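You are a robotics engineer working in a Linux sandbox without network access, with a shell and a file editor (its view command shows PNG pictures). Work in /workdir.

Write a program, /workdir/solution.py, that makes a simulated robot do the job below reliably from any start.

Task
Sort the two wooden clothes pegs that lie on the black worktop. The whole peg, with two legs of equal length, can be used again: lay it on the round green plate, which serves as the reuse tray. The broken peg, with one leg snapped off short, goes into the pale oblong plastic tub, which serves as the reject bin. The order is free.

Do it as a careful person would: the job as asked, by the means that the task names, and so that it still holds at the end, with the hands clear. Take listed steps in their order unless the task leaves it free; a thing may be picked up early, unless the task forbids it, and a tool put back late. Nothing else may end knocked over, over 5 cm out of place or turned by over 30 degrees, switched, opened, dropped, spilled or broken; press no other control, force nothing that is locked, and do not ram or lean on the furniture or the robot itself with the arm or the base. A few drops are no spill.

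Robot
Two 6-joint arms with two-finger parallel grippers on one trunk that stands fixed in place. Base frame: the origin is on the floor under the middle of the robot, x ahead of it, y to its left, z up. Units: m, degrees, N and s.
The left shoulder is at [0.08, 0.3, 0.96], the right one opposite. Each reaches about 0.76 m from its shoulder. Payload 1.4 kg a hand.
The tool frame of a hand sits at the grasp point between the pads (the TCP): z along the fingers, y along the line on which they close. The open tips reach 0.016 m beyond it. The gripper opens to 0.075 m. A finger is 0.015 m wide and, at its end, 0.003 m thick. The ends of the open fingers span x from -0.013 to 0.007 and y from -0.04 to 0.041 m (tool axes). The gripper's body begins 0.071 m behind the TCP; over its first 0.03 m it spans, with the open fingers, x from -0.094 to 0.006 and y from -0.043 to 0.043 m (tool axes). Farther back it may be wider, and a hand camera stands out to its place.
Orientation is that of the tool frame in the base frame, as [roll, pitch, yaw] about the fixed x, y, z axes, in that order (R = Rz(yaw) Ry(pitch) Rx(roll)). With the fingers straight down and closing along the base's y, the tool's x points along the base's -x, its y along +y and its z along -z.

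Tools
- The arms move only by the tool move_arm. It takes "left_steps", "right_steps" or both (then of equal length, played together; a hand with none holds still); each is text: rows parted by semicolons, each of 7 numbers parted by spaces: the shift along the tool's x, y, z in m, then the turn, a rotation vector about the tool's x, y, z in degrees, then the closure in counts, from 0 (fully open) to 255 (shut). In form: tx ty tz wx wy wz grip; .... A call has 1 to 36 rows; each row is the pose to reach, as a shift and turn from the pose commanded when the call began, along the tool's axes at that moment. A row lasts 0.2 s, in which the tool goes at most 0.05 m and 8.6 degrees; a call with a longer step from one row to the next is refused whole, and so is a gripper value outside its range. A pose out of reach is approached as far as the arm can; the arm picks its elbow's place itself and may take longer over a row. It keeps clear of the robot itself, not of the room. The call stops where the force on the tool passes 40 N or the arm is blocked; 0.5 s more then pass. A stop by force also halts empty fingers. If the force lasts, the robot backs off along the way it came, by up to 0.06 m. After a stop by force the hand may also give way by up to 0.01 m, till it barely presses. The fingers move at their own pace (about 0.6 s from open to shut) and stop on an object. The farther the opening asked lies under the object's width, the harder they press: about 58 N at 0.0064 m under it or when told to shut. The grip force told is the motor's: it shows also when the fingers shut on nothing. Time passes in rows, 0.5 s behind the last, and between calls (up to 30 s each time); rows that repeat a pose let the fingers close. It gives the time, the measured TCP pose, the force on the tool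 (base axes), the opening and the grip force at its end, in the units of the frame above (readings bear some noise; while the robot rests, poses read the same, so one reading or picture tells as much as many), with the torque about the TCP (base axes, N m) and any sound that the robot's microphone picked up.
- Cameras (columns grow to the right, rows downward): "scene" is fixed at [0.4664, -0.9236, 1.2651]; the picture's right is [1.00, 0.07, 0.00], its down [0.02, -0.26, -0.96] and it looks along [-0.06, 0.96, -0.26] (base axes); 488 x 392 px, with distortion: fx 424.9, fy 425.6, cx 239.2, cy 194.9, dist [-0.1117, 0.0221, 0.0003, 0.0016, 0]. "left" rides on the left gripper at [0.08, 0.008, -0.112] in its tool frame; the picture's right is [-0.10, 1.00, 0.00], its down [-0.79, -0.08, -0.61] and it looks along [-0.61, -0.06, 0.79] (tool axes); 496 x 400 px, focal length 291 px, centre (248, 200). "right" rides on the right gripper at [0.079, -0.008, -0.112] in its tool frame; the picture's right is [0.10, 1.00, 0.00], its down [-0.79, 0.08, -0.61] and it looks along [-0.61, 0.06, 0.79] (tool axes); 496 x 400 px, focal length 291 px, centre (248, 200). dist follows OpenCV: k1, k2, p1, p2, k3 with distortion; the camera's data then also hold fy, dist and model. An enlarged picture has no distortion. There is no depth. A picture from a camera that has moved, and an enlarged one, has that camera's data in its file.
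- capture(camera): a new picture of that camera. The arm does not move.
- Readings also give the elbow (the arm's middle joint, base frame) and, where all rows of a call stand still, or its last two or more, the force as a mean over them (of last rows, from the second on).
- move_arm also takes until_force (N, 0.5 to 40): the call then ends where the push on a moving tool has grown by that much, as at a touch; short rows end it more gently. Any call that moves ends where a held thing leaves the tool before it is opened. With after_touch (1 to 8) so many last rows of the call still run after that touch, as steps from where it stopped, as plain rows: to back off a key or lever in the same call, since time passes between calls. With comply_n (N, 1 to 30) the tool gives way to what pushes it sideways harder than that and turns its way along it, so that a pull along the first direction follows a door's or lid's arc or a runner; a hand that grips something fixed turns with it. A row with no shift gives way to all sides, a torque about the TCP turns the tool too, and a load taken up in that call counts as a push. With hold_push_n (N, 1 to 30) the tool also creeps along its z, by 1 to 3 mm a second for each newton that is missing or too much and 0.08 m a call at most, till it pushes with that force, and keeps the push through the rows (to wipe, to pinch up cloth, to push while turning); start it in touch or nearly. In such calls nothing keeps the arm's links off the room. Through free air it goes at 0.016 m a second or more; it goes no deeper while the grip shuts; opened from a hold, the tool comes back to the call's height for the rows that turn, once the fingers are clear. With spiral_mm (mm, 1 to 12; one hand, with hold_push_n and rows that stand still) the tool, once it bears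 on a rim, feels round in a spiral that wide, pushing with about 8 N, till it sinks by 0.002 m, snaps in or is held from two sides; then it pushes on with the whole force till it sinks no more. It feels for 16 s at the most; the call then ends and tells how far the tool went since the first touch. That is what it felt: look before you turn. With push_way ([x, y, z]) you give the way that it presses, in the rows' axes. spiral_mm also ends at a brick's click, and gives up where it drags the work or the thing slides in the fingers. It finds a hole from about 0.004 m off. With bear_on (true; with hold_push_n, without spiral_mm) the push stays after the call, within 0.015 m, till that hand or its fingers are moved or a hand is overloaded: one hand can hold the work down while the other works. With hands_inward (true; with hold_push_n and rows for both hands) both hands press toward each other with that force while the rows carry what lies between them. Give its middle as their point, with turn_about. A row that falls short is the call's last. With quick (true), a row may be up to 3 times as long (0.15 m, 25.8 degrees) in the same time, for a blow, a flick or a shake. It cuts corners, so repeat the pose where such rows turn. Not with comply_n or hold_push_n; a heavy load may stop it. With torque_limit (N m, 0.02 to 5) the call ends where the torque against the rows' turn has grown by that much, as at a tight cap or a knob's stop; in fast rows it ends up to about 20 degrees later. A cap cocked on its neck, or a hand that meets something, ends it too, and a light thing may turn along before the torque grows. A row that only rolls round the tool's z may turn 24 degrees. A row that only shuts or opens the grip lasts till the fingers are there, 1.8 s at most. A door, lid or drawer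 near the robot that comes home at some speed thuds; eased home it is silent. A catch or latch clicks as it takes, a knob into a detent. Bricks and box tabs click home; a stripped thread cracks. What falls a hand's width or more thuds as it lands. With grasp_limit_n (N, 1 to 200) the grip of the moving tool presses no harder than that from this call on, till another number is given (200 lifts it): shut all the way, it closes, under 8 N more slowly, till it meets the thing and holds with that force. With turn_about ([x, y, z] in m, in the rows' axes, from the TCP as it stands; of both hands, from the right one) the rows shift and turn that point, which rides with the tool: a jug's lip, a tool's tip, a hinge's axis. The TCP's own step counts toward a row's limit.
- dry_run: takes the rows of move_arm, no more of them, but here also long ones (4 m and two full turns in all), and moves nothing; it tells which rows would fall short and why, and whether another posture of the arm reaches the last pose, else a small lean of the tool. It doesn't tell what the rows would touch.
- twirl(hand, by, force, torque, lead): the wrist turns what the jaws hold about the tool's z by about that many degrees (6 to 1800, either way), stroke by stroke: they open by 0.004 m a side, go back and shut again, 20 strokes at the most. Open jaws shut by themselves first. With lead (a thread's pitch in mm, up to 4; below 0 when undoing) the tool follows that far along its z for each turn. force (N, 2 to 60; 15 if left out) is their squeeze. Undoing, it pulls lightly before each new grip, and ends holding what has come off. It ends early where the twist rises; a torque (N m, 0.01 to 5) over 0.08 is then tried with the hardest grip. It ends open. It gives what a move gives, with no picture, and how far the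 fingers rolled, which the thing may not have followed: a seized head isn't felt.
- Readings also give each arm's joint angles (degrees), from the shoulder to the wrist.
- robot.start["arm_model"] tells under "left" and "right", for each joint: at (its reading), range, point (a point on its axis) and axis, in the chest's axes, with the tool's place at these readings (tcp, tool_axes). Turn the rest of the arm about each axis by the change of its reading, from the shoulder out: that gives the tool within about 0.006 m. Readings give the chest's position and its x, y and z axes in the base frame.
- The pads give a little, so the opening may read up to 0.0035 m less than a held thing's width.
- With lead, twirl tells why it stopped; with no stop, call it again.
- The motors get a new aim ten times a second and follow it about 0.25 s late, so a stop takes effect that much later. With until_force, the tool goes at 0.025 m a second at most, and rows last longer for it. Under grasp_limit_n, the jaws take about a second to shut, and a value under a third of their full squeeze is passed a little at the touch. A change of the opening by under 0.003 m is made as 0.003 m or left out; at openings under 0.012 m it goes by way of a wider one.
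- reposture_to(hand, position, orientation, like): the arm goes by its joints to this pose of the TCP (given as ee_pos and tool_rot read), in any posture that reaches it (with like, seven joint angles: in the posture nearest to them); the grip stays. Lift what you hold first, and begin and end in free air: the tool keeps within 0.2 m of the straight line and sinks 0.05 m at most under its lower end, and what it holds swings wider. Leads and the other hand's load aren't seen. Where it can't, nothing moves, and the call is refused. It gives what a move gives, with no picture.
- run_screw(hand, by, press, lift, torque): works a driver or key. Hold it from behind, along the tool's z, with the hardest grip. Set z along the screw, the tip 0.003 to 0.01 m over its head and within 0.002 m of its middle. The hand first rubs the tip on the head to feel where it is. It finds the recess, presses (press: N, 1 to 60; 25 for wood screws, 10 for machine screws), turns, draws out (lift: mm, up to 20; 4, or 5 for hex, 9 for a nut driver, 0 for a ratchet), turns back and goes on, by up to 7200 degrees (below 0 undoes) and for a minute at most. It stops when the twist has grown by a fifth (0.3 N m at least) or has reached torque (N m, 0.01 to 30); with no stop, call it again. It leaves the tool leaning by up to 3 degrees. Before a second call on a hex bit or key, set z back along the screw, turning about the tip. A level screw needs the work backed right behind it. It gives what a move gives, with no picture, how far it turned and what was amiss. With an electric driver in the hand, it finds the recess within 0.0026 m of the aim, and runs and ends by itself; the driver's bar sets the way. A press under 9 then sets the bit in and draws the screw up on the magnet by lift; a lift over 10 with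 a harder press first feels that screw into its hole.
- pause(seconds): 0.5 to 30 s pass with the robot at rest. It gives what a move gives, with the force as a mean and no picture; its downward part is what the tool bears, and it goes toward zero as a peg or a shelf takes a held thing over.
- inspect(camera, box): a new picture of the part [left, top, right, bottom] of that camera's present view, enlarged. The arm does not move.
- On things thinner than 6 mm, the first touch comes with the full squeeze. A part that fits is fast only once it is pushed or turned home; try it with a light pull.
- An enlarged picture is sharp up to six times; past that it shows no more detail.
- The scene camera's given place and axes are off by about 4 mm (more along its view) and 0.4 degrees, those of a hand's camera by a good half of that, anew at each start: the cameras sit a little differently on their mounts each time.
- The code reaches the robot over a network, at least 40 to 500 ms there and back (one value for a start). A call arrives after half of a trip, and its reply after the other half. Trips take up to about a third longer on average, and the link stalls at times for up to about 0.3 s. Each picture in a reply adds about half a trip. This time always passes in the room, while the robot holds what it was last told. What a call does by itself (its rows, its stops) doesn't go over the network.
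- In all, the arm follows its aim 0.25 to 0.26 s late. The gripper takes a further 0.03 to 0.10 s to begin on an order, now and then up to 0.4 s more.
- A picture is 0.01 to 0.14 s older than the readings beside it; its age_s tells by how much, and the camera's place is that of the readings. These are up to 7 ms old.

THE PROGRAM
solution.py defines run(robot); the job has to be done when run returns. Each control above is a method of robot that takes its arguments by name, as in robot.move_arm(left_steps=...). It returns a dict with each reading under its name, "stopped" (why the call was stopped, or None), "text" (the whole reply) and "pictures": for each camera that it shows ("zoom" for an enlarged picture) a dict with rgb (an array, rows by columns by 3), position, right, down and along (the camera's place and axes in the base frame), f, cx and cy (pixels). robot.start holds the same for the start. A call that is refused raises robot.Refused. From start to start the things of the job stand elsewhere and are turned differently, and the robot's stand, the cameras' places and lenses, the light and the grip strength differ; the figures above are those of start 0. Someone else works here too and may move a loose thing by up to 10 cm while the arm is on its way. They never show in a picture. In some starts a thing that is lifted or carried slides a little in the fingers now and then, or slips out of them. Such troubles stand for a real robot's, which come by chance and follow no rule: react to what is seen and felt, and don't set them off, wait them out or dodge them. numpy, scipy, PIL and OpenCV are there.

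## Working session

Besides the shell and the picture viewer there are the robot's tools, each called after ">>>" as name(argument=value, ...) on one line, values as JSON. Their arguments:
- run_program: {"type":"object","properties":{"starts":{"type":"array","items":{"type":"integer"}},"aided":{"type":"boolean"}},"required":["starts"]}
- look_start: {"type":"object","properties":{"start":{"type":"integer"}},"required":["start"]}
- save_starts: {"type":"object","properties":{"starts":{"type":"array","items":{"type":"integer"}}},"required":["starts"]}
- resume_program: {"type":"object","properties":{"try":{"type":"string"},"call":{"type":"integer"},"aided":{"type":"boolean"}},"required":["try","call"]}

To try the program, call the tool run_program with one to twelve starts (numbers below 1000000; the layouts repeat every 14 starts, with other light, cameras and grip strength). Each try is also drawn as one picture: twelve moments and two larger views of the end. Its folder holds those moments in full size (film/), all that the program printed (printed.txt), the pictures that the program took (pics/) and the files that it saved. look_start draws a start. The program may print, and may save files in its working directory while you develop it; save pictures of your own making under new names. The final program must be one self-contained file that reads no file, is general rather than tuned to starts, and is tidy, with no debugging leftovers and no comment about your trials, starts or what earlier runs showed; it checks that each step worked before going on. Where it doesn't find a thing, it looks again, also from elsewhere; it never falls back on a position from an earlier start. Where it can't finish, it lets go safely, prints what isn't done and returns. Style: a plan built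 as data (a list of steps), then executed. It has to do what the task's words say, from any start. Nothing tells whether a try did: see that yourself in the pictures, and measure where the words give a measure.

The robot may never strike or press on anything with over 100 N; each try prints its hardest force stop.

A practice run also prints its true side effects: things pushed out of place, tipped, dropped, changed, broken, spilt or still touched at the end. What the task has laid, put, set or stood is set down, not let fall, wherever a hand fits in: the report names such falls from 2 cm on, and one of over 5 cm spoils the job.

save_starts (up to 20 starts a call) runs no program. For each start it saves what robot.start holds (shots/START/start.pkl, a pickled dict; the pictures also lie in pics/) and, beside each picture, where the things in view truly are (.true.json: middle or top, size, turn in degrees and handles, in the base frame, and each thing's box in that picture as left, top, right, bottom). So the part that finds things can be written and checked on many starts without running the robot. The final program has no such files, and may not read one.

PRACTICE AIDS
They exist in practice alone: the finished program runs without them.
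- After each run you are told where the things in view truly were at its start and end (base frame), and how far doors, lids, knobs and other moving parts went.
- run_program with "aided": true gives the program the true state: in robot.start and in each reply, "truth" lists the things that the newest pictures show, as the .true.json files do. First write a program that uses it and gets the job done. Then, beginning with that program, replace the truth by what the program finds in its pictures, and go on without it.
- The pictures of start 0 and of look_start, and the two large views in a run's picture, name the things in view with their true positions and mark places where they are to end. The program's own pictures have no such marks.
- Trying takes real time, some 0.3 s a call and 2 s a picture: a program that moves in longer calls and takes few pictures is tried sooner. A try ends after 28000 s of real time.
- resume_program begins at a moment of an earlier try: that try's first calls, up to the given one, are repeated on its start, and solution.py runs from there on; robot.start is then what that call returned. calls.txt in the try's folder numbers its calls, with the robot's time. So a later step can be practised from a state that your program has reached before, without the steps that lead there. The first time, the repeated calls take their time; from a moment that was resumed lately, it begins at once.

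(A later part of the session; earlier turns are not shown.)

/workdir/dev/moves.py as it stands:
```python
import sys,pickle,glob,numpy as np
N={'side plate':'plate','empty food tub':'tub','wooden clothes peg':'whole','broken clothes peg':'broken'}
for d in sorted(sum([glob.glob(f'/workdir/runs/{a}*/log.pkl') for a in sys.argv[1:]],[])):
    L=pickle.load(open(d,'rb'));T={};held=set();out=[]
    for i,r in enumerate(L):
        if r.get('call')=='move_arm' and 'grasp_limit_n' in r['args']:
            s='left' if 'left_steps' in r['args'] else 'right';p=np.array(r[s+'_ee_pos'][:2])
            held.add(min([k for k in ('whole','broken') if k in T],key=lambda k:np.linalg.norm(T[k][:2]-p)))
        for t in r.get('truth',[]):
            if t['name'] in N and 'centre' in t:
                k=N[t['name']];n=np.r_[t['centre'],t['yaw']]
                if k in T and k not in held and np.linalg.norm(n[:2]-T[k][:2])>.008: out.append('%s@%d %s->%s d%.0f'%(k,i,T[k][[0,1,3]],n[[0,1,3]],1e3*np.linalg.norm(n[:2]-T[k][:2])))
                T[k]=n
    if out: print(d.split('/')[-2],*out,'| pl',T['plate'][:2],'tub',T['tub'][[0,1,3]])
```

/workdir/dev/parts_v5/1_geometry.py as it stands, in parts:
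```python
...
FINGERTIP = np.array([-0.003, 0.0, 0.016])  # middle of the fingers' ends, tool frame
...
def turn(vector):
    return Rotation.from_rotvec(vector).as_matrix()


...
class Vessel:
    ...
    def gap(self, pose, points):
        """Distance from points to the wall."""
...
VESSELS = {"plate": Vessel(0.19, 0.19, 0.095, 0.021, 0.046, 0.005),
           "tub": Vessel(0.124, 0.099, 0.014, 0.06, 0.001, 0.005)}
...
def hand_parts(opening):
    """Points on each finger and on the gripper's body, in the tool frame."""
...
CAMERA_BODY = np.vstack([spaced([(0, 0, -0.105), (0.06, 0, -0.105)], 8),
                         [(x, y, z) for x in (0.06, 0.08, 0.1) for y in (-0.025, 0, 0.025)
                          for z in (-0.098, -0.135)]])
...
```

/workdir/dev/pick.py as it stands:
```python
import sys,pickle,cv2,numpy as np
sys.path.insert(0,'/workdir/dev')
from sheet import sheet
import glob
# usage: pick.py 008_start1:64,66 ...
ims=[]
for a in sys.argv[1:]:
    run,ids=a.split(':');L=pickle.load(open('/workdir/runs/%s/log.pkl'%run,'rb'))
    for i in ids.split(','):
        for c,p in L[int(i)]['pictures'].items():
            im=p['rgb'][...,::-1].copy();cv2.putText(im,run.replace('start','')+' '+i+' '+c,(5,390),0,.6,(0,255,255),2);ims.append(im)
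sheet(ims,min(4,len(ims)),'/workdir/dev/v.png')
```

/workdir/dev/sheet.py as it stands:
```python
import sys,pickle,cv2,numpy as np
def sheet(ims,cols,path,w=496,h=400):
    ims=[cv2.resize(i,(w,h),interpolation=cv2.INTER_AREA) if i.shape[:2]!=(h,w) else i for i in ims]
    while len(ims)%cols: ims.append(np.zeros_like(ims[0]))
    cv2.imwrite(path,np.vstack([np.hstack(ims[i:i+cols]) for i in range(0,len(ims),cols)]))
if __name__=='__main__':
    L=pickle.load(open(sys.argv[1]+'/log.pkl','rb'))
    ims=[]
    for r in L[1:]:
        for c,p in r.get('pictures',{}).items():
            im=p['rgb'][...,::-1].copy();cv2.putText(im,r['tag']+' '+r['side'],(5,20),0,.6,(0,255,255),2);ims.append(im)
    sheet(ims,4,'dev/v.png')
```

>>> run_program(starts=[32,33,36,39], aided=true)

```text
start 32: the program ran to its end; ended at 467 s after 303 calls; force stops 1, the hardest at 40 N; side effects: food tub was pushed out of place; food tub is still touched; picture: runs/017_start32/film.png
truly, at the start (base frame, m): wooden clothes peg middle [0.411, 0.047, 0.914], turned 100.0 degrees; side plate top [0.529, -0.115, 0.915], turned 87.0 degrees; broken clothes peg middle [0.538, -0.446, 0.915], turned -154.0 degrees; empty food tub middle [0.432, -0.311, 0.94], turned -25.0 degrees; double oven main temperature dial middle [0.35, 0.475, 0.798], turned to 0.0 degrees (shut 0.0, open 260.0); double oven main function dial middle [0.35, 0.575, 0.798], turned to 0.0 degrees (shut 0.0, open 180.0)
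truly, at the end (base frame, m): wooden clothes peg middle [0.532, -0.114, 0.919], turned 23.0 degrees; side plate top [0.529, -0.115, 0.915], turned 87.0 degrees; broken clothes peg middle [0.58, -0.454, 0.915], turned -173.0 degrees; empty food tub middle [0.251, -0.251, 1.135], turned -87.0 degrees; hob front left knob middle [0.46, 0.4, 0.93], turned to 0.0 degrees (shut 0.0, open 160.0); hob back left knob middle [0.577, 0.4, 0.93], turned to 0.0 degrees (shut 0.0, open 160.0); side plate middle [0.529, -0.115, 0.921], turned 87.0 degrees
truly, parts that move: double oven main temperature dial turns from 0 (shut) to 260 (open) degrees: 0 at the start, 0 to 0 on the way, 0 at the end; double oven main function dial turns from 0 (shut) to 180 (open) degrees: 0 at the start, 0 to 0 on the way, 0 at the end; hob front left knob turns from 0 (shut) to 160 (open) degrees: 0 at the start, 0 to 0 on the way, 0 at the end; hob back left knob turns from 0 (shut) to 160 (open) degrees: 0 at the start, 0 to 0 on the way, 0 at the end; pan top drawer slides from 0 (shut) to 445 (open) mm: 0 at the start, 0 to 0 on the way, 0 at the end; kettle lid turns from 0 (shut) to 82 (open) degrees: -0 at the start, -0 to -0 on the way, -0 at the end; kettle switch turns from 0 (shut) to 14 (open) degrees: 0 at the start, 0 to 0 on the way, 0 at the end; hob back right knob turns from 0 (shut) to 160 (open) degrees: 0 at the start, 0 to 0 on the way, 0 at the end
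STOPPED 46 stopped in row 1 (right hand): the force on the tool passed its limit at 40 N (the readings are from after the stop); the commanded pose is now the measured one
pick: the right arm stopped: stopped in row 1 (right hand): the force on the tool passed its limit at 40 N (the readings are from after the stop); the commanded pose is now the measured one
find: the tub was not found
find: the tub was not found
find: the tub was not found
check: the broken peg was not seen in the tub
Done: the whole peg to the plate.
Not done: the broken peg to the tub.

start 33: the program ran to its end; ended at 330 s after 156 calls; force stops 0; side effects: peg was dropped, not set down; broken clothes peg was let fall 6 cm into its place; picture: runs/017_start33/film.png
truly, at the start (base frame, m): wooden clothes peg middle [0.377, 0.17, 0.914], turned 19.0 degrees; side plate top [0.52, 0.038, 0.915], turned -90.0 degrees; broken clothes peg middle [0.42, -0.249, 0.915], turned 96.0 degrees; empty food tub middle [0.522, -0.292, 0.94], turned 91.0 degrees; hob front left knob middle [0.46, 0.55, 0.93], turned to 0.0 degrees (shut 0.0, open 160.0); side plate middle [0.52, 0.038, 0.921], turned -90.0 degrees; hob back left knob middle [0.577, 0.55, 0.93], turned to 0.0 degrees (shut 0.0, open 160.0); wooden canister lid middle [0.7, 0.154, 1.034], turned -90.0 degrees; orange canister middle [0.7, 0.154, 0.971], turned -76.0 degrees
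truly, at the end (base frame, m): wooden clothes peg middle [0.522, 0.041, 0.919], turned -30.0 degrees; side plate top [0.52, 0.038, 0.915], turned -90.0 degrees; broken clothes peg middle [0.532, -0.3, 0.919], turned 151.0 degrees; empty food tub middle [0.522, -0.293, 0.94], turned 91.0 degrees; hob front left knob middle [0.46, 0.55, 0.93], turned to 0.0 degrees (shut 0.0, open 160.0); side plate middle [0.52, 0.038, 0.921], turned -90.0 degrees
truly, parts that move: hob front left knob turns from 0 (shut) to 160 (open) degrees: 0 at the start, 0 to 0 on the way, 0 at the end; hob back left knob turns from 0 (shut) to 160 (open) degrees: 0 at the start, 0 to 0 on the way, 0 at the end; pan top drawer slides from 0 (shut) to 445 (open) mm: 0 at the start, 0 to 0 on the way, 0 at the end; kettle lid turns from 0 (shut) to 82 (open) degrees: -0 at the start, -0 to -0 on the way, -0 at the end; kettle switch turns from 0 (shut) to 14 (open) degrees: 0 at the start, 0 to 0 on the way, 0 at the end; brew head clamp lever turns from 0 (shut) to 80 (open) degrees: 0 at the start, 0 to 0 on the way, 0 at the end; brew head seal slides from 0 (shut) to 12 (open) mm: 0 at the start, 0 to 0 on the way, 0 at the end
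STAGED DROP at [ 0.52  -0.287  1.006]
lay: the peg slipped out of the fingers
check: the broken peg was not seen in the tub
pick: the broken peg is not where it was seen
pick: the broken peg is not where it was seen
pick: the broken peg is not where it was seen
pick: the broken peg is not where it was seen
pick: the broken peg is not where it was seen
pick: the broken peg is not where it was seen
pick: the broken peg is not where it was seen
pick: the broken peg is not where it was seen
pick: the broken peg is not where it was seen
Done: the whole peg to the plate.
Not done: the broken peg to the tub.

start 36: the program ran to its end; ended at 163 s after 99 calls; force stops 0; side effects: peg was dropped, not set down; broken clothes peg was let fall 5 cm into its place; picture: runs/017_start36/film.png
truly, at the start (base frame, m): wooden clothes peg middle [0.535, 0.195, 0.914], turned 17.0 degrees; side plate top [0.472, -0.006, 0.915], turned -97.0 degrees; broken clothes peg middle [0.383, -0.21, 0.915], turned -128.0 degrees; empty food tub middle [0.517, -0.205, 0.94], turned 134.0 degrees; side plate middle [0.472, -0.006, 0.921], turned -97.0 degrees; wooden canister lid middle [0.7, 0.176, 1.034], turned -90.0 degrees; orange canister middle [0.7, 0.176, 0.971], turned -76.0 degrees; pan top drawer middle [0.569, 0.141, 0.744], slid to 0.0 (shut 0.0, open 0.445); steel frothing jug middle [0.636, -0.583, 0.993], turned -90.0 degrees; brew head seal middle [0.64, -0.603, 1.103], slid to 0.0 (shut 0.0, open 0.012); brew head clamp lever middle [0.655, -0.513, 1.182], turned to 0.0 degrees (shut 0.0, open 80.0)
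truly, at the end (base frame, m): wooden clothes peg middle [0.478, -0.012, 0.919], turned -37.0 degrees; side plate top [0.472, -0.006, 0.915], turned -97.0 degrees; broken clothes peg middle [0.516, -0.205, 0.919], turned 132.0 degrees; empty food tub middle [0.519, -0.204, 0.94], turned 134.0 degrees; espresso machine power button middle [0.576, -0.561, 1.162], slid to -0.0 (shut 0.0, open 0.003); side plate middle [0.472, -0.006, 0.921], turned -97.0 degrees; espresso machine single shot button middle [0.576, -0.603, 1.162], slid to -0.0 (shut 0.0, open 0.003)
truly, parts that move: pan top drawer slides from 0 (shut) to 445 (open) mm: 0 at the start, 0 to 0 on the way, 0 at the end; brew head seal slides from 0 (shut) to 12 (open) mm: 0 at the start, 0 to 0 on the way, 0 at the end; brew head clamp lever turns from 0 (shut) to 80 (open) degrees: 0 at the start, 0 to 0 on the way, 0 at the end; hob front left knob turns from 0 (shut) to 160 (open) degrees: 0 at the start, 0 to 0 on the way, 0 at the end; espresso machine power button slides from 0 (shut) to 3 (open) mm: -0 at the start, -0 to -0 on the way, -0 at the end; espresso machine single shot button slides from 0 (shut) to 3 (open) mm: -0 at the start, -0 to -0 on the way, -0 at the end; kettle lid turns from 0 (shut) to 82 (open) degrees: -0 at the start, -0 to -0 on the way, -0 at the end; kettle switch turns from 0 (shut) to 14 (open) degrees: 0 at the start, 0 to 0 on the way, 0 at the end
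STAGED DROP at [ 0.512 -0.196  1.004]
lay: the peg slipped out of the fingers
Done: the whole peg to the plate.
Done: the broken peg to the tub.

start 39: the program ran to its end; ended at 212 s after 113 calls; force stops 0; side effects: peg was dropped, not set down; broken clothes peg was let fall 8 cm into its place; picture: runs/017_start39/film.png
truly, at the start (base frame, m): wooden clothes peg middle [0.472, 0.159, 0.914], turned -122.0 degrees; side plate top [0.514, 0.003, 0.915], turned -92.0 degrees; broken clothes peg middle [0.418, -0.225, 0.915], turned 175.0 degrees; empty food tub middle [0.611, -0.226, 0.94], turned -84.0 degrees; hob front left knob middle [0.46, 0.5, 0.93], turned to 0.0 degrees (shut 0.0, open 160.0); double oven main temperature dial middle [0.35, 0.575, 0.798], turned to 0.0 degrees (shut 0.0, open 260.0); side plate middle [0.514, 0.003, 0.921], turned -92.0 degrees; wooden canister lid middle [0.738, 0.216, 1.034], turned -90.0 degrees; orange canister middle [0.738, 0.216, 0.971], turned -76.0 degrees
truly, at the end (base frame, m): wooden clothes peg middle [0.517, 0.0, 0.919], turned 146.0 degrees; side plate top [0.514, 0.003, 0.915], turned -92.0 degrees; broken clothes peg middle [0.601, -0.232, 0.919], turned -179.0 degrees; empty food tub middle [0.611, -0.226, 0.94], turned -84.0 degrees; hob front left knob middle [0.46, 0.5, 0.93], turned to 0.0 degrees (shut 0.0, open 160.0); hob back left knob middle [0.577, 0.5, 0.93], turned to 0.0 degrees (shut 0.0, open 160.0)
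truly, parts that move: hob front left knob turns from 0 (shut) to 160 (open) degrees: 0 at the start, 0 to 0 on the way, 0 at the end; double oven main temperature dial turns from 0 (shut) to 260 (open) degrees: 0 at the start, 0 to 0 on the way, 0 at the end; hob back left knob turns from 0 (shut) to 160 (open) degrees: 0 at the start, 0 to 0 on the way, 0 at the end; pan top drawer slides from 0 (shut) to 445 (open) mm: 0 at the start, 0 to 0 on the way, 0 at the end; hob back right knob turns from 0 (shut) to 160 (open) degrees: 0 at the start, 0 to 0 on the way, 0 at the end; pan middle drawer slides from 0 (shut) to 445 (open) mm: 0 at the start, 0 to 0 on the way, 0 at the end; kettle lid turns from 0 (shut) to 82 (open) degrees: -0 at the start, -0 to -0 on the way, -0 at the end; kettle switch turns from 0 (shut) to 14 (open) degrees: 0 at the start, 0 to 0 on the way, 0 at the end
STAGED DROP at [ 0.605 -0.235  1.005]
lay: the peg slipped out of the fingers
pick: the peg is no longer where the hand is going
pick: the peg is no longer where the hand is going
pick: the peg is no longer where the hand is going
Done: the whole peg to the plate.
Done: the broken peg to the tub.
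```

```bash
cd /workdir && export OMP_NUM_THREADS=1 OPENBLAS_NUM_THREADS=1 && grep -nE "^ *(3[3-9]|4[0-9]|5[0-4]) " runs/017_start32/notes.txt | cut -c1-200; echo; grep -E "^ *(3[3-9]|4[0-9]|5[0-4]) " runs/016_start32/notes.txt | cut -c1-200; python dev/moves.py 017_start32 | cut -c1-400; cat dev/dump.py; python dev/dump.py 017_start32 38-49 right | cut -c1-220
```

```text
20: 33  57.5 grip 0.027 -> 0.027
21: 34  60.5 done lay whole right
22: 36  62.7 look r [ 0.527 -0.113  0.973] pl(0.528,-0.110,10|50 100 96 s0) fi(0.533,-0.108,22|100 88 90 s0 b-0.19)
23: 36  62.7 done confirm whole right
24: 36  62.7 done find broken right
25: 38  67.1 look r [ 0.524 -0.435  0.971] se(0.537,-0.441,-153|100 88 91 s0 b0.50)
26: 40  69.1 look r [ 0.532 -0.439  0.949] tu(0.480,-0.386,-27|42 92 90 s1) se(0.538,-0.442,-154|100 73 78 s0 b0.25)
27: 42  71.2 look r [ 0.535 -0.441  0.93 ] tu(0.481,-0.386,-27|39 94 91 s1) se(0.539,-0.443,-154|100 86 84 s0 b0.37)
28: 45  75.5 touch h=5.3 xy err [-0.8 -0.5] pitch 22 roll 0 head 27 cost 1.0 F [-4.6, 1.8, 3.1]
29: 46  77.5 !! set_grip Setback('the right arm stopped: stopped in row 1 (right hand): the force on the tool passed its limit at 40 N (the readings are from after the stop); the commanded pose is now
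30: 46  77.5 !! pick Setback('the right arm stopped: stopped in row 1 (right hand): the force on the tool passed its limit at 40 N (the readings are from after the stop); the commanded pose is now the
31: 49  84.4 look r [ 0.253 -0.311  1.111] se(0.566,-0.445,-173|100 97 90 s0 b0.04)
32: 51  87.3 look r [ 0.26  -0.161  1.109] pl(0.526,-0.110,13|81 84 81 s0) fi(0.533,-0.108,23|90 98 86 s0 b-0.02)
33: 53  90.1 look r [ 0.251 -0.31   1.11 ] se(0.569,-0.445,-173|100 98 90 s0 b0.04)

 33  52.4 look r [ 0.525 -0.111  0.921] pl(0.525,-0.110,7|88 99 85 s3)
 34  54.2 grip 0.027 -> 0.0268
 35  56.0 done lay whole right
 37  57.4 look r [ 0.524 -0.112  0.965] pl(0.525,-0.110,7|52 100 93 s1) fi(0.535,-0.105,22|100 97 91 s0 b-0.22)
 37  57.4 done confirm whole right
 37  57.4 done find broken right
 39  63.4 look r [ 0.523 -0.443  0.964] tu(0.430,-0.306,-25|22 85 88 s0) se(0.536,-0.440,-153|100 94 91 s0 b0.50)
 41  65.7 look r [ 0.529 -0.443  0.947] tu(0.431,-0.306,-25|17 93 86 s0) se(0.537,-0.439,-153|100 97 91 s0 b0.61)
 43  67.4 look r [ 0.536 -0.439  0.929] se(0.538,-0.439,-153|100 97 91 s1 b0.69)
 46  73.0 touch h=2.1 xy err [ 1.2 -0.2] pitch 22 roll -0 head 27 cost 0.9 F [0.0, -1.0, 5.0]
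 47  75.2 grip 0.0 -> 0.0131
 48  77.6 done pick broken right
 50  84.7 look r [ 0.381 -0.287  1.001] pl(0.524,-0.111,7|49 100 97 s1) tu(0.431,-0.305,-25|76 93 96 s6) fi(0.535,-0.106,22|100 100 89 s0 b-0.10)
 50  84.7 done carry broken right
 52  87.8 look r [ 0.43  -0.303  1.005] pl(0.524,-0.111,4|34 100 98 s0) tu(0.431,-0.305,-25|58 100 96 s2)
 54  90.2 look r [ 0.432 -0.304  0.98 ] pl(0.524,-0.112,4|29 100 97 s0) tu(0.431,-0.305,-25|61 100 96 s1)
017_start32 tub@37 [  0.432  -0.311 -25.   ]->[  0.46  -0.38 -26.  ] d74 tub@39 [  0.46  -0.38 -26.  ]->[  0.482  -0.389 -26.   ] d24 tub@46 [  0.486  -0.391 -26.   ]->[  0.523  -0.388 -63.   ] d37 tub@47 [  0.523  -0.388 -63.   ]->[  0.509  -0.384 -63.   ] d15 tub@48 [  0.509  -0.384 -63.   ]->[  0.257  -0.252 -87.   ] d284 tub@50 [  0.257  -0.252 -87.   ]->[  0.251  -0.102 -74.   ] d150 tub@52 [
import pickle,sys,numpy as np
run=sys.argv[1]; a,b=map(int,sys.argv[2].split('-')); side=sys.argv[3] if len(sys.argv)>3 else 'right'
log=pickle.load(open(f'runs/{run}/log.pkl','rb'))
for i in range(a,min(b+1,len(log))):
    r=log[i]
    if r.get('call')=='move_arm':
        k=r['args']; rows=(k.get(side+'_steps') or '').split(';')
        print(i,'t%.1f'%r['time'],'n',len(rows),'last',rows[-1].strip()[:70])
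        print('     pos',r[side+'_ee_pos'],'rot',r[side+'_tool_rot'],'F',r[side+'_ft_force'],'J',r[side+'_joint angles'],'op',r[side+'_opening'], r.get('stopped') or '')
    else:
        print(i,r.get('call'),'t%.1f'%r.get('time',-1),[ (t['name'],np.round(t.get('centre',t.get('top')),3).tolist()) for t in r.get('truth',[]) if 'peg' in t['name']])
38 capture t-1.0 [('wooden clothes peg', [0.532, -0.114, 0.919]), ('broken clothes peg', [0.538, -0.446, 0.915])]
39 t69.1 n 5 last -0.00041 -0.00245 0.01796 -0.12615 -0.04790 -0.33916 119
     pos [0.5214, -0.4422, 0.959] rot [179.2, 20.3, -153.1] F [-2.6, 1.2, 0.6] J [-18.7, 45.8, 0.0, 44.6, 75.6, 75.0, -43.9] op 0.04 
40 capture t-1.0 [('wooden clothes peg', [0.532, -0.114, 0.919]), ('broken clothes peg', [0.539, -0.447, 0.915])]
41 t71.2 n 5 last 0.00164 -0.00365 0.01714 0.04098 -0.04155 -0.19091 119
     pos [0.5252, -0.4433, 0.941] rot [178.8, 19.9, -153.2] F [-0.5, 1.1, 0.8] J [-18.7, 47.0, 0.0, 46.7, 73.0, 75.1, -44.0] op 0.04 
42 capture t-1.0 [('wooden clothes peg', [0.532, -0.114, 0.919]), ('broken clothes peg', [0.539, -0.447, 0.915])]
43 t73.2 n 5 last 0.00527 -0.00111 0.01876 -1.04936 1.14582 0.19722 119
     pos [0.5261, -0.444, 0.9261] rot [178.3, 19.2, -153.3] F [-5.8, 1.6, 1.6] J [-18.7, 48.0, 0.0, 48.2, 71.4, 75.3, -44.1] op 0.04 
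44 t74.4 n 3 last 0.00142 -0.00026 0.00462 -0.27588 0.28824 0.03167 119
     pos [0.5262, -0.4441, 0.9261] rot [178.0, 18.9, -153.4] F [-4.6, 1.8, 3.1] J [-18.7, 48.6, 0.0, 47.1, 72.2, 75.2, -44.1] op 0.04 
45 t75.5 n 3 last -0.00112 0.00023 -0.00370 0.22118 -0.22791 -0.02019 119
     pos [0.5261, -0.4441, 0.9261] rot [178.1, 19.0, -153.4] F [-0.8, -0.6, 3.3] J [-18.7, 48.5, 0.0, 47.3, 72.1, 75.2, -44.1] op 0.04 
46 t77.5 n 3 last 0.00000 0.00000 0.00000 0.00000 0.00000 0.00000 255
     pos [0.5318, -0.4477, 0.9314] rot [179.9, 20.1, -152.6] F [4.2, -1.5, 2.2] J [-18.8, 47.9, 0.0, 47.3, 70.6, 75.6, -44.4] op 0.0022 stopped in row 1 (right hand): the force on the tool passed its limit at 40 N (the r
47 t79.6 n 8 last 0.00045 0.00748 -0.03903 -0.42296 0.31779 0.35850 255
     pos [0.5172, -0.4445, 0.9565] rot [178.4, 18.7, -153.2] F [0.4, 0.2, -1.9] J [-18.9, 47.3, 0.0, 42.4, 78.1, 75.6, -44.4] op 0.0023 
48 t84.4 n 21 last 0.12770 0.24883 -0.20042 11.71521 -7.97009 21.36661 255
     pos [0.2384, -0.3148, 1.1169] rot [-178.4, 27.8, -176.1] F [-0.4, -1.9, 1.0] J [-5.3, -25.9, 0.0, 92.5, 85.7, 87.3, -8.1] op 0.0023 
49 capture t-1.0 [('wooden clothes peg', [0.532, -0.114, 0.919]), ('broken clothes peg', [0.58, -0.454, 0.915])]
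```

```bash
cd /workdir && export OMP_NUM_THREADS=1 OPENBLAS_NUM_THREADS=1 && python dev/pick.py 017_start32:38,40,42,49; python - <<'E'
import pickle
L=pickle.load(open('/workdir/runs/017_start32/log.pkl','rb'))
for i in range(34,50):
    print(i,L[i].get('time'),[(t['name'][:9],t['centre'],t['yaw']) for t in L[i].get('truth',[]) if t['name'] in('empty food tub',) and 'centre' in t])
E
```

```text
34 60.5 [('empty foo', [0.432, -0.311, 0.94], -25.0)]
35 62.7 [('empty foo', [0.432, -0.311, 0.94], -25.0)]
36 None [('empty foo', [0.432, -0.311, 0.94], -25.0)]
37 67.1 [('empty foo', [0.46, -0.38, 0.941], -26.0)]
38 None [('empty foo', [0.46, -0.38, 0.941], -26.0)]
39 69.1 [('empty foo', [0.482, -0.389, 0.94], -26.0)]
40 None [('empty foo', [0.482, -0.389, 0.94], -26.0)]
41 71.2 [('empty foo', [0.482, -0.39, 0.94], -26.0)]
42 None [('empty foo', [0.482, -0.39, 0.94], -26.0)]
43 73.2 [('empty foo', [0.485, -0.391, 0.94], -26.0)]
44 74.4 [('empty foo', [0.486, -0.391, 0.94], -26.0)]
45 75.5 [('empty foo', [0.486, -0.391, 0.94], -26.0)]
46 77.5 [('empty foo', [0.523, -0.388, 0.944], -63.0)]
47 79.6 [('empty foo', [0.509, -0.384, 0.969], -63.0)]
48 84.4 [('empty foo', [0.257, -0.252, 1.139], -87.0)]
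49 None [('empty foo', [0.257, -0.252, 1.139], -87.0)]
```

View /workdir/dev/v.png

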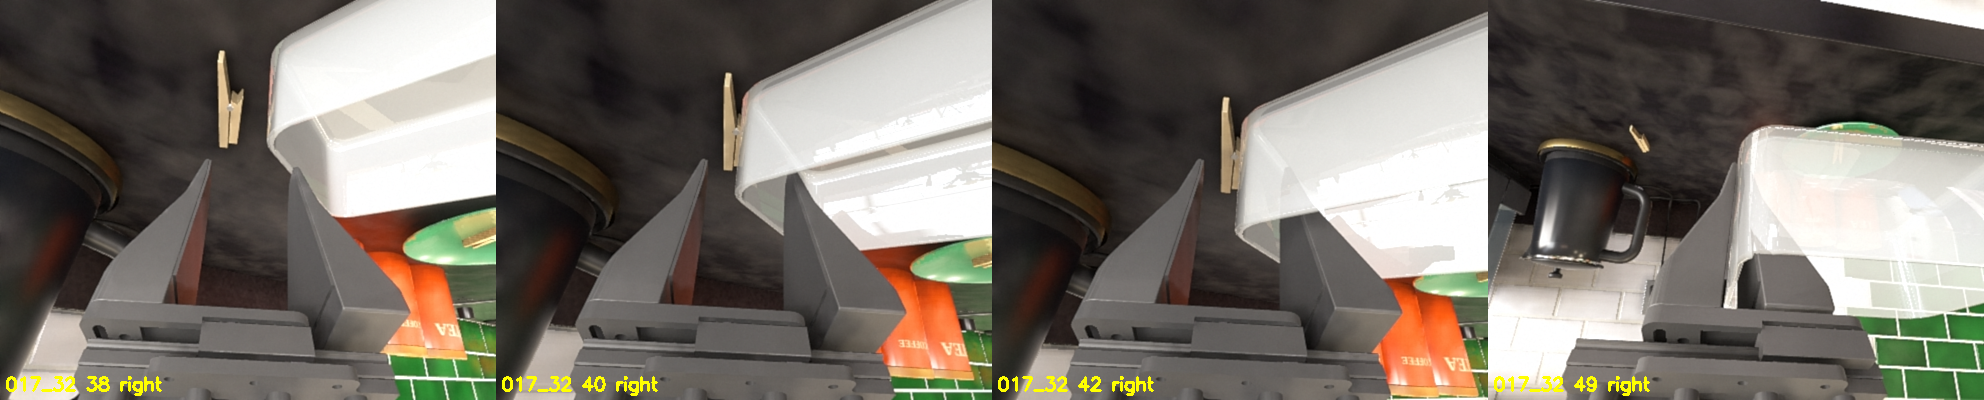

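```bash
cd /workdir && export OMP_NUM_THREADS=1 OPENBLAS_NUM_THREADS=1 && cat > dev/pathgap.py <<'E'
import sys,pickle,numpy as np
exec(open('/workdir/parts/1_geometry.py').read())
run,i,side=sys.argv[1],int(sys.argv[2]),sys.argv[3]
L=pickle.load(open('/workdir/runs/%s/log.pkl'%run,'rb'))
prev=[r for r in L[:i] if side+'_ee_pos' in r][-1]
tub=[t for r in L[:i] for t in r.get('truth',[]) if t['name']=='empty food tub' and 'centre' in t][-1]
pose=np.r_[tub['centre'][:2],np.radians(tub['yaw'])]
P=np.array(prev[side+'_ee_pos']);R=Rotation.from_euler('xyz',prev[side+'_tool_rot'],degrees=True).as_matrix()
for row in L[i]['args'][side+'_steps'].split(';'):
    v=np.array(row.split(),float);p=P+R@v[:3];r=R@turn(np.radians(v[3:6]))
    pts=np.vstack(hand_parts(0.075*(1-v[6]/255))+[CAMERA_BODY])@r.T+p
    print(np.round(p+r@FINGERTIP,3),'gap %.0f'%(1e3*VESSELS['tub'].gap(pose,pts).min()))
print(L[i]['text'][:600])
E
python dev/pathgap.py 017_start32 37 right; python dev/moves.py 008 009 012 013 014 015 | grep -E "tub@|plate@" | cut -c1-330
```

```text
[ 0.525 -0.128  0.97 ] gap 83
[ 0.524 -0.141  0.975] gap 83
[ 0.524 -0.16   0.982] gap 86
[ 0.523 -0.185  0.992] gap 85
[ 0.522 -0.216  0.993] gap 60
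[ 0.522 -0.25   0.994] gap 37
[ 0.521 -0.286  0.994] gap 29
[ 0.521 -0.321  0.994] gap 22
[ 0.521 -0.356  0.994] gap 27
[ 0.52  -0.386  0.989] gap 33
[ 0.52  -0.409  0.975] gap 37
[ 0.52  -0.427  0.965] gap 46
[ 0.52  -0.438  0.958] gap 54
[ 0.52  -0.442  0.955] gap 57
[ 0.52  -0.442  0.955] gap 57
time: 67.1
left_ee_pos: [0.2393, 0.311, 1.1231]
left_tool_rot: [-176.6, 29.8, -178.6]
left_ft_force: [1.3, 0.2, 1.2]
left_wrist_torque: [-0.02, 0.02, 0.02]
left_opening: 0.0
left_gripper_force: 38.9
left_joint angles: [-8.4, -26.4, 0.0, 91.7, 85.5, 83.2, -6.1]
left_elbow: [-0.0361, 0.286, 1.1971]
right_ee_pos: [0.5132, -0.4377, 0.9809]
right_tool_rot: [179.0, 20.5, -153.5]
right_ft_force: [-5.5, 3.3, 0.2]
right_wrist_torque: [0.01, 0.05, -0.03]
right_opening: 0.04
right_gripper_force: 0.3
right_joint angles: [-18.6, 44.4, 0.0, 41.9, 79.6, 75.0, -43.4]
right_elbow: [0.2539, -0.3651, 1.1489]
rig
008_start4 tub@43 [  0.432  -0.311 -25.   ]->[  0.421  -0.268 -17.   ] d44 | pl [ 0.529 -0.115] tub [  0.421  -0.27  -16.   ]
014_start28 whole@9 [4.33e-01 9.10e-02 1.62e+02]->[4.05e-01 3.50e-02 1.61e+02] d63 whole@10 [4.05e-01 3.50e-02 1.61e+02]->[3.95e-01 1.40e-02 1.64e+02] d23 tub@58 [   0.416   -0.242 -102.   ]->[   0.415   -0.22  -103.   ] d22 | pl [ 0.52  -0.061] tub [   0.415   -0.22  -103.   ]
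```

```bash
cd /workdir && export OMP_NUM_THREADS=1 OPENBLAS_NUM_THREADS=1 && sed -i "s/out.append('%s@%d %s->%s d%.0f'%(k,i,T\[k\]\[\[0,1,3\]\],n\[\[0,1,3\]\],1e3\*np.linalg.norm(n\[:2\]-T\[k\]\[:2\])))/out.append('%s@%d(%+.0f,%+.0f,%+.0fdeg,z%+.0f)'%(k,i,*(1e3*(n-T[k])[:2]),n[3]-T[k][3],1e3*(n-T[k])[2]))/; s/,\*out,'| pl'.*$/,*out[:5])/" dev/moves.py && python dev/moves.py 00 01 | cut -c1-200; ls runs | tr '\n' ' '; grep -E "^ *(3[89]|4[0-6]) " runs/008_start4/notes.txt | cut -c1-180; python dev/pathgap.py 008_start4 43 right | head -22
```

```text
005_start5 broken@59(+148,-40,-6deg,z+38) broken@61(-45,-4,+1deg,z-102)
006_start12 tub@34(+54,+1,+0deg,z+0)
006_start8 tub@34(+59,+20,-1deg,z+0)
007_start0 whole@9(+38,+41,-5deg,z+0) whole@11(+12,+14,+2deg,z-1)
008_start1 whole@11(+39,-43,+1deg,z+1) whole@13(+26,-27,+0deg,z-1)
008_start3 whole@13(+58,-77,+0deg,z+0)
008_start4 tub@43(-11,+43,+8deg,z+0)
008_start5 broken@36(-12,-53,+2deg,z+0)
009_start11 whole@9(+95,+9,-11deg,z+0)
009_start12 whole@9(+31,-53,+4deg,z+1)
009_start13 whole@11(+54,+25,+6deg,z+0)
012_start14 broken@40(-50,+28,-1deg,z+0)
012_start16 whole@9(+37,-41,-2deg,z+0)
012_start19 whole@9(-4,+58,+14deg,z+0) whole@10(-1,+13,-2deg,z+1) whole@11(-3,+25,+3deg,z-1)
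012_start20 broken@38(+4,+61,+0deg,z+0) broken@39(+2,+24,+0deg,z+0)
013_start24 broken@38(+28,-61,+1deg,z+0)
014_start28 whole@9(-28,-56,-1deg,z+1) whole@10(-10,-21,+3deg,z-1) tub@58(-1,+22,-1deg,z+0)
014_start30 whole@9(-45,-32,+3deg,z+0)
016_start32 whole@9(+93,+13,+15deg,z+0)
016_start35 whole@9(+56,+15,-1deg,z+1) whole@10(+20,+6,+1deg,z-1) whole@11(+19,+5,+0deg,z+0)
016_start37 whole@9(-54,-7,-1deg,z+0)
016_start39 whole@9(+92,-23,+4deg,z+1)
017_start32 tub@37(+28,-69,-1deg,z+1) tub@39(+22,-9,+0deg,z-1) tub@46(+37,+3,-37deg,z+4) tub@47(-14,+4,+0deg,z+25) tub@48(-252,+132,-24deg,z+170)
002_start7 003_start0 003_start1 003_start7 004_start5 005_start5 006_start12 006_start7 006_start8 007_start0 008_start1 008_start2 008_start3 008_start4 008_start5 008_start6 009_start10 009_start11 009_start12 009_start13 009_start7 009_start8 009_start9 010_start11 011_start11 012_start11 012_start14 012_start15 012_start16 012_start17 012_start18 012_start19 012_start20 013_start11 013_start21 013_start22 013_start23 013_start24 013_start25 014_start26 014_start27 014_start28 014_start29 014_start30 014_start31 015_start26 015_start27 015_start28 016_start32 016_start33 016_start34 016_start35 016_start36 016_start37 016_start38 016_start39 016_start40 016_start41 017_start32 017_start33 017_start36 017_start39  40  76.7 touch h=6.4 xy err [ 2.4 -1.8] pitch 16 roll -1 head 27 cost 0.6 F [-3.6, -0.1, 3.9]
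 41  78.8 grip 0.0 -> 0.013
 42  80.6 done pick broken right
 44  85.9 look r [ 0.38  -0.286  0.991] pl(0.524,-0.110,-5|47 100 90 s2) tu(0.418,-0.261,164|76 72 89 s1)
 46  88.6 look r [ 0.363 -0.247  0.992] pl(0.522,-0.111,-5|72 100 96 s1) tu(0.416,-0.262,164|74 73 89 s1) fi(0.533,-0.106,23|100 87 80 s0 b0.10)
 46  88.6 done carry broken right
[ 0.536 -0.437  0.928] gap 47
[ 0.534 -0.435  0.932] gap 49
[ 0.53  -0.431  0.94 ] gap 53
[ 0.524 -0.426  0.95 ] gap 60
[ 0.518 -0.42   0.962] gap 57
[ 0.51  -0.413  0.976] gap 51
[ 0.501 -0.405  0.985] gap 41
[ 0.491 -0.395  0.986] gap 28
[ 0.48  -0.386  0.986] gap 18
[ 0.47  -0.377  0.987] gap 16
[ 0.459 -0.367  0.987] gap 17
[ 0.447 -0.356  0.987] gap 19
[ 0.435 -0.345  0.987] gap 22
[ 0.423 -0.334  0.987] gap 26
[ 0.412 -0.324  0.988] gap 30
[ 0.402 -0.315  0.988] gap 34
[ 0.394 -0.308  0.988] gap 26
[ 0.387 -0.302  0.988] gap 20
[ 0.382 -0.297  0.988] gap 17
[ 0.379 -0.294  0.988] gap 17
[ 0.378 -0.293  0.988] gap 17
[ 0.378 -0.293  0.988] gap 17
```

```bash
cd /workdir && export OMP_NUM_THREADS=1 OPENBLAS_NUM_THREADS=1 && short() { sed -E 's/ (pl|fi)\([^)]*\)//g' | cut -c1-150; }; awk '$1>=52 && $1<=92' runs/017_start36/notes.txt | short; echo; awk '$1>=52 && $1<=92' runs/017_start33/notes.txt | short; echo;  awk '$1>=58 && $1<=100' runs/017_start39/notes.txt | short
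```

```text
 53  92.9 look r [ 0.512 -0.197  1.004] tu(0.515,-0.198,134|56 100 93 s0)
 54  94.6 grip 0.03 -> 0.0299
 55  96.8 !! lay Setback('the peg slipped out of the fingers')
 58 101.7 look r [ 0.515 -0.198  1.01 ] tu(0.517,-0.199,134|68 100 97 s0) se(0.512,-0.197,131|100 96 95 s0 b0.53)
 60 106.8 look r [ 0.254 -0.311  1.112] tu(0.516,-0.199,134|87 100 92 s0)
 60 106.8 done recover broken right
 60 106.8 done find broken right
 62 112.4 look r [ 0.51  -0.199  1.004] tu(0.516,-0.198,134|61 96 95 s0) se(0.513,-0.197,131|97 87 91 s0 b0.52)
 64 114.4 look r [ 0.514 -0.198  0.982] tu(0.517,-0.197,134|60 98 93 s0) se(0.513,-0.196,131|96 92 90 s0 b0.53)
 66 116.3 look r [ 0.512 -0.199  0.959] tu(0.517,-0.197,134|79 97 94 s0) se(0.513,-0.196,131|92 93 90 s0 b0.58)
 68 118.3 look r [ 0.512 -0.196  0.935] tu(0.518,-0.196,134|74 99 94 s0) se(0.513,-0.195,131|84 90 86 s0 b0.55)
 71 122.9 touch h=1.0 xy err [-1.4  1. ] pitch 8 roll 1 head -48 cost 4.8 F [5.4, 0.9, 6.2]
 72 124.7 grip 0.0 -> 0.0129
 73 127.1 done pick broken right
 75 130.4 look r [ 0.482 -0.155  0.996] tu(0.518,-0.195,134|71 98 96 s0)
 75 130.4 done carry broken right
 77 134.0 look r [ 0.516 -0.193  1.004] tu(0.519,-0.195,134|60 96 95 s0)
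 79 135.8 look r [ 0.517 -0.193  0.98 ] tu(0.520,-0.195,134|78 97 95 s0)
 81 137.5 look r [ 0.519 -0.194  0.958] tu(0.521,-0.195,134|79 97 95 s0)
 83 139.1 look r [ 0.52  -0.193  0.933] tu(0.521,-0.195,134|77 97 94 s0)
 86 143.5 touch h=1.2 xy err [-0.  -1.2] pitch 9 roll 2 head -47 cost 4.7 F [0.0, -0.1, 3.9]
 87 143.5 look r [ 0.519 -0.195  0.917] tu(0.522,-0.195,134|74 97 93 s0)
 88 145.1 grip 0.027 -> 0.0269
 89 147.5 done lay broken right
 91 148.9 look r [ 0.519 -0.195  1.01 ] tu(0.521,-0.195,134|61 100 95 s0) se(0.519,-0.197,132|100 95 92 s0 b0.45)
 91 148.9 done confirm broken right

 52  98.8 look r [ 0.52  -0.287  1.006] tu(0.524,-0.287,91|66 100 97 s1)
 53 101.1 grip 0.03 -> 0.0298
 54 103.5 !! lay Setback('the peg slipped out of the fingers')
 57 107.2 look r [ 0.523 -0.288  1.011] tu(0.524,-0.287,91|64 98 93 s0) se(0.523,-0.283,-154|78 94 87 s0 b0.19)
 59 112.5 look r [ 0.253 -0.31   1.114] tu(0.523,-0.287,91|83 100 91 s0)
 59 112.5 done recover broken right
 59 112.5 done find broken right
 61 118.5 look r [ 0.521 -0.284  1.002] tu(0.524,-0.287,91|72 97 93 s0) se(0.522,-0.283,-154|74 96 86 s0 b0.15)
 63 121.6 look r [ 0.521 -0.284  0.977] tu(0.524,-0.287,91|82 97 93 s0) se(0.522,-0.283,-154|59 99 83 s0 b0.04)
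 65 124.5 look r [ 0.523 -0.283  0.952] tu(0.524,-0.287,91|80 99 92 s0) se(0.522,-0.283,-154|49 95 82 s0 b0.03)
 67 126.7 look r [ 0.523 -0.283  0.933] tu(0.524,-0.287,91|77 96 91 s0) se(0.522,-0.283,-154|37 91 80 s0 b0.12)
 71 133.9 touch h=-3.4 xy err [2. 0.] pitch 16 roll 0 head 4 cost 3.6 F [4.2, 0.2, 6.2]
 72 136.2 grip 0.0 -> 0.013
 73 141.0 done pick broken right
 75 145.4 look r [ 0.477 -0.262  0.997] tu(0.523,-0.286,91|78 97 94 s0)
 75 145.4 done carry broken right
 77 150.2 look r [ 0.524 -0.286  1.003] tu(0.524,-0.286,91|67 98 95 s0)
 79 152.9 look r [ 0.525 -0.286  0.976] tu(0.524,-0.286,91|73 98 94 s0)
 81 155.4 look r [ 0.526 -0.286  0.954] tu(0.524,-0.287,91|79 97 94 s0)
 83 157.5 look r [ 0.526 -0.286  0.932] tu(0.523,-0.287,91|81 95 94 s0)
 87 164.5 touch h=-4.0 xy err [ 0.  -0.8] pitch 17 roll 0 head -28 cost 5.1 F [7.2, 0.0, 8.5]
 88 164.5 look r [ 0.526 -0.288  0.912] tu(0.523,-0.287,91|77 96 93 s0)
 89 166.2 grip 0.027 -> 0.027
 90 170.8 done lay broken right
 92 172.2 look r [ 0.527 -0.286  1.007] tu(0.524,-0.287,91|67 100 95 s0) se(0.533,-0.293,151|90 89 85 s0 b0.58)
 92 172.2 done confirm broken right

 58 107.7 look r [ 0.607 -0.235  1.004] tu(0.607,-0.235,96|60 100 93 s1) se(0.597,-0.240,181|33 92 84 s0 b0.19)
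 60 113.6 look r [ 0.253 -0.311  1.113] tu(0.607,-0.236,96|37 100 93 s0)
 60 113.6 done recover broken right
 60 113.6 done find broken right
 62 120.0 look r [ 0.598 -0.243  1.006] tu(0.608,-0.235,96|61 100 93 s0) se(0.598,-0.240,181|33 95 83 s0 b0.18)
 64 122.4 look r [ 0.596 -0.243  0.976] tu(0.608,-0.235,96|83 100 94 s0)
 66 124.7 look r [ 0.596 -0.243  0.977] tu(0.609,-0.234,96|83 100 94 s0)
 66 124.7 !! pick Setback('the peg is no longer where the hand is going')
 69 128.7 look r [ 0.608 -0.236  1.002] tu(0.609,-0.234,96|60 100 93 s0) se(0.599,-0.240,181|32 97 85 s0 b0.21)
 71 134.6 look r [ 0.252 -0.311  1.111] tu(0.608,-0.235,96|37 100 93 s0)
 71 134.6 done recover broken right
 71 134.6 done find broken right
 73 141.2 look r [ 0.599 -0.241  1.005] tu(0.609,-0.235,96|61 100 93 s0) se(0.599,-0.240,181|32 100 83 s0 b0.17)
 75 143.4 look r [ 0.6   -0.242  0.983] tu(0.609,-0.234,96|84 99 94 s0) se(0.599,-0.240,181|26 94 84 s0 b0.12)
 77 145.3 look r [ 0.596 -0.241  0.956] tu(0.609,-0.234,96|79 99 93 s0)
 79 147.6 look r [ 0.596 -0.241  0.956] tu(0.609,-0.234,96|79 99 93 s0)
 79 147.6 !! pick Setback('the peg is no longer where the hand is going')
 82 151.6 look r [ 0.608 -0.237  1.002] tu(0.609,-0.234,96|60 100 93 s0) se(0.599,-0.240,-179|32 97 85 s0 b0.18)
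 84 157.4 look r [ 0.253 -0.31   1.112] tu(0.609,-0.234,96|37 100 93 s0)
 84 157.4 done recover broken right
 84 157.4 done find broken right
 86 163.9 look r [ 0.599 -0.241  1.004] tu(0.609,-0.234,96|60 96 93 s0) se(0.599,-0.240,181|32 95 82 s0 b0.13)
 88 166.4 look r [ 0.598 -0.241  0.983] tu(0.609,-0.234,96|86 100 94 s0) se(0.599,-0.240,181|25 93 82 s0 b0.12)
 90 168.6 look r [ 0.599 -0.241  0.96 ] tu(0.609,-0.234,96|82 97 93 s0)
 92 170.9 look r [ 0.599 -0.241  0.96 ] tu(0.609,-0.234,96|82 97 93 s0)
 92 170.9 !! pick Setback('the peg is no longer where the hand is going')
 95 175.3 look r [ 0.609 -0.236  1.01 ] tu(0.609,-0.234,96|60 100 94 s0) se(0.599,-0.239,181|35 95 86 s0 b0.18)
 97 181.0 look r [ 0.253 -0.31   1.112] tu(0.609,-0.234,96|36 100 93 s0)
 97 181.0 done recover broken right
 97 181.0 done find broken right
 99 183.3 look r [ 0.252 -0.311  1.123] tu(0.608,-0.235,96|78 100 94 s1)
```

```bash
cd /workdir && export OMP_NUM_THREADS=1 OPENBLAS_NUM_THREADS=1 && short() { sed -E 's/ (pl|fi)\([^)]*\)//g' | cut -c1-150; }; awk '$1>=93 && $1<=114' runs/017_start33/notes.txt | short; cat dev/show.py | head -20
```

```text
 94 177.0 look r [ 0.265 -0.158  1.112] tu(0.522,-0.286,91|100 100 90 s1)
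 96 180.4 look r [ 0.252 -0.31   1.112] tu(0.522,-0.287,91|81 100 91 s0) se(0.610,-0.351,177|100 95 83 s0 b0.01)
 98 183.7 look l [0.257 0.161 1.109]
100 186.7 look l [0.252 0.31  1.11 ]
100 186.7 done survey right
102 188.6 look r [ 0.252 -0.31   1.112] tu(0.520,-0.287,91|81 100 91 s0) se(0.629,-0.351,359|100 97 84 s0 b-0.00)
102 188.6 done recover broken right
102 188.6 done find broken right
104 196.0 look r [ 0.611 -0.349  0.961]
106 197.9 look r [ 0.611 -0.349  0.961]
106 197.9 !! pick Setback('the broken peg is not where it was seen')
108 204.0 look r [ 0.251 -0.311  1.112] tu(0.520,-0.287,91|82 100 91 s0) se(0.630,-0.351,178|100 87 83 s0 b0.01)
108 204.0 done recover broken right
108 204.0 done find broken right
110 211.7 look r [ 0.613 -0.351  0.964]
112 213.6 look r [ 0.613 -0.351  0.963]
112 213.6 !! pick Setback('the broken peg is not where it was seen')
114 219.9 look r [ 0.252 -0.31   1.112] tu(0.520,-0.287,91|82 100 91 s0) se(0.630,-0.351,179|100 91 82 s0 b-0.02)
114 219.9 done recover broken right
114 219.9 done find broken right
import sys,pickle;sys.path.insert(0,'/workdir/dev')
from sheet import sheet
R={(x['run'],x['i']):x for o in pickle.load(open('/workdir/dev/ims.pkl','rb')) for x in o}
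ims=[R[a.split(':')[0],int(i)]['im'] for a in sys.argv[1:] for i in a.split(':')[1].split(',')]
sheet(ims,min(4,len(ims)),'/workdir/dev/v.png')
```

```bash
cd /workdir && export OMP_NUM_THREADS=1 OPENBLAS_NUM_THREADS=1 && python dev/replay.py -q 017_start33:104 && python - <<'E'
import pickle,cv2,numpy as np
R={x['i']:x for o in pickle.load(open('/workdir/dev/ims.pkl','rb')) for x in o}
L=pickle.load(open('/workdir/runs/017_start33/log.pkl','rb'))
raw=L[96]['pictures']['right']['rgb'][...,::-1]
a=np.hstack([raw,R[96]['im']]);print(R[96]['text'])
cv2.imwrite('/workdir/dev/v.png',cv2.resize(a[:260],None,fx=1.8,fy=1.8,interpolation=cv2.INTER_CUBIC))
E
```

```text
 96 r  0.6s pl(-1,-4,|81 100 95 s0) tu(0,4,0|82 100 91 s0) whf(4,0,-0|100 57 82 s0 b-0.01) brs(79,-53,26|100 93 83 s0 b0.01)
```

View /workdir/dev/v.png

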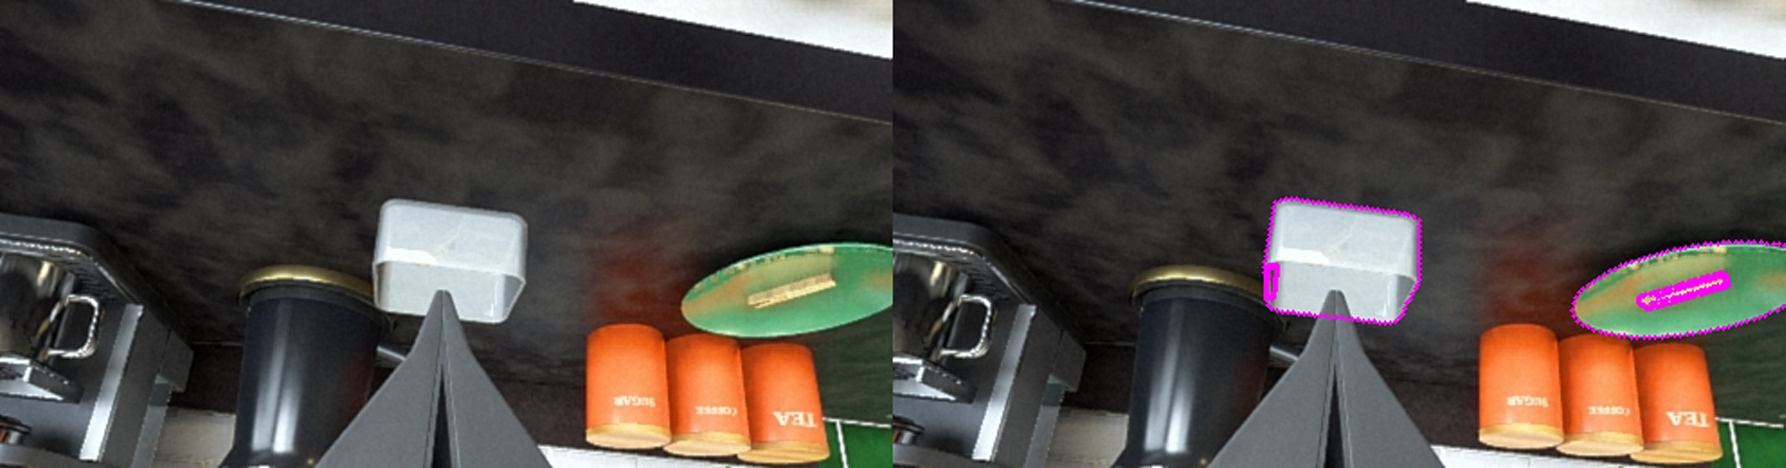

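```bash
cd /workdir && sed -n 34,39p runs/017_start32/calls.txt | cut -c1-160; python - <<'E'
import pickle
L=pickle.load(open('/workdir/runs/017_start32/log.pkl','rb'))
rows=L[37]['args']['right_steps']
open('/workdir/solution.py','w').write('''
def show(r):
    print(r.get('time'),r.get('right_ee_pos'),r.get('right_ft_force'),[(t['centre'],t['yaw']) for t in r.get('truth',[]) if t['name']=='empty food tub' and 'centre' in t])
def run(robot):
    show(robot.start)
    show(robot.move_arm(right_steps=%r))
    show(robot.pause(seconds=2))
'''%rows)
E
```

```text
34 60.5 s move_arm
35 62.7 s move_arm
36 62.8 s capture
37 67.1 s move_arm
38 67.2 s capture
39 69.1 s move_arm
```

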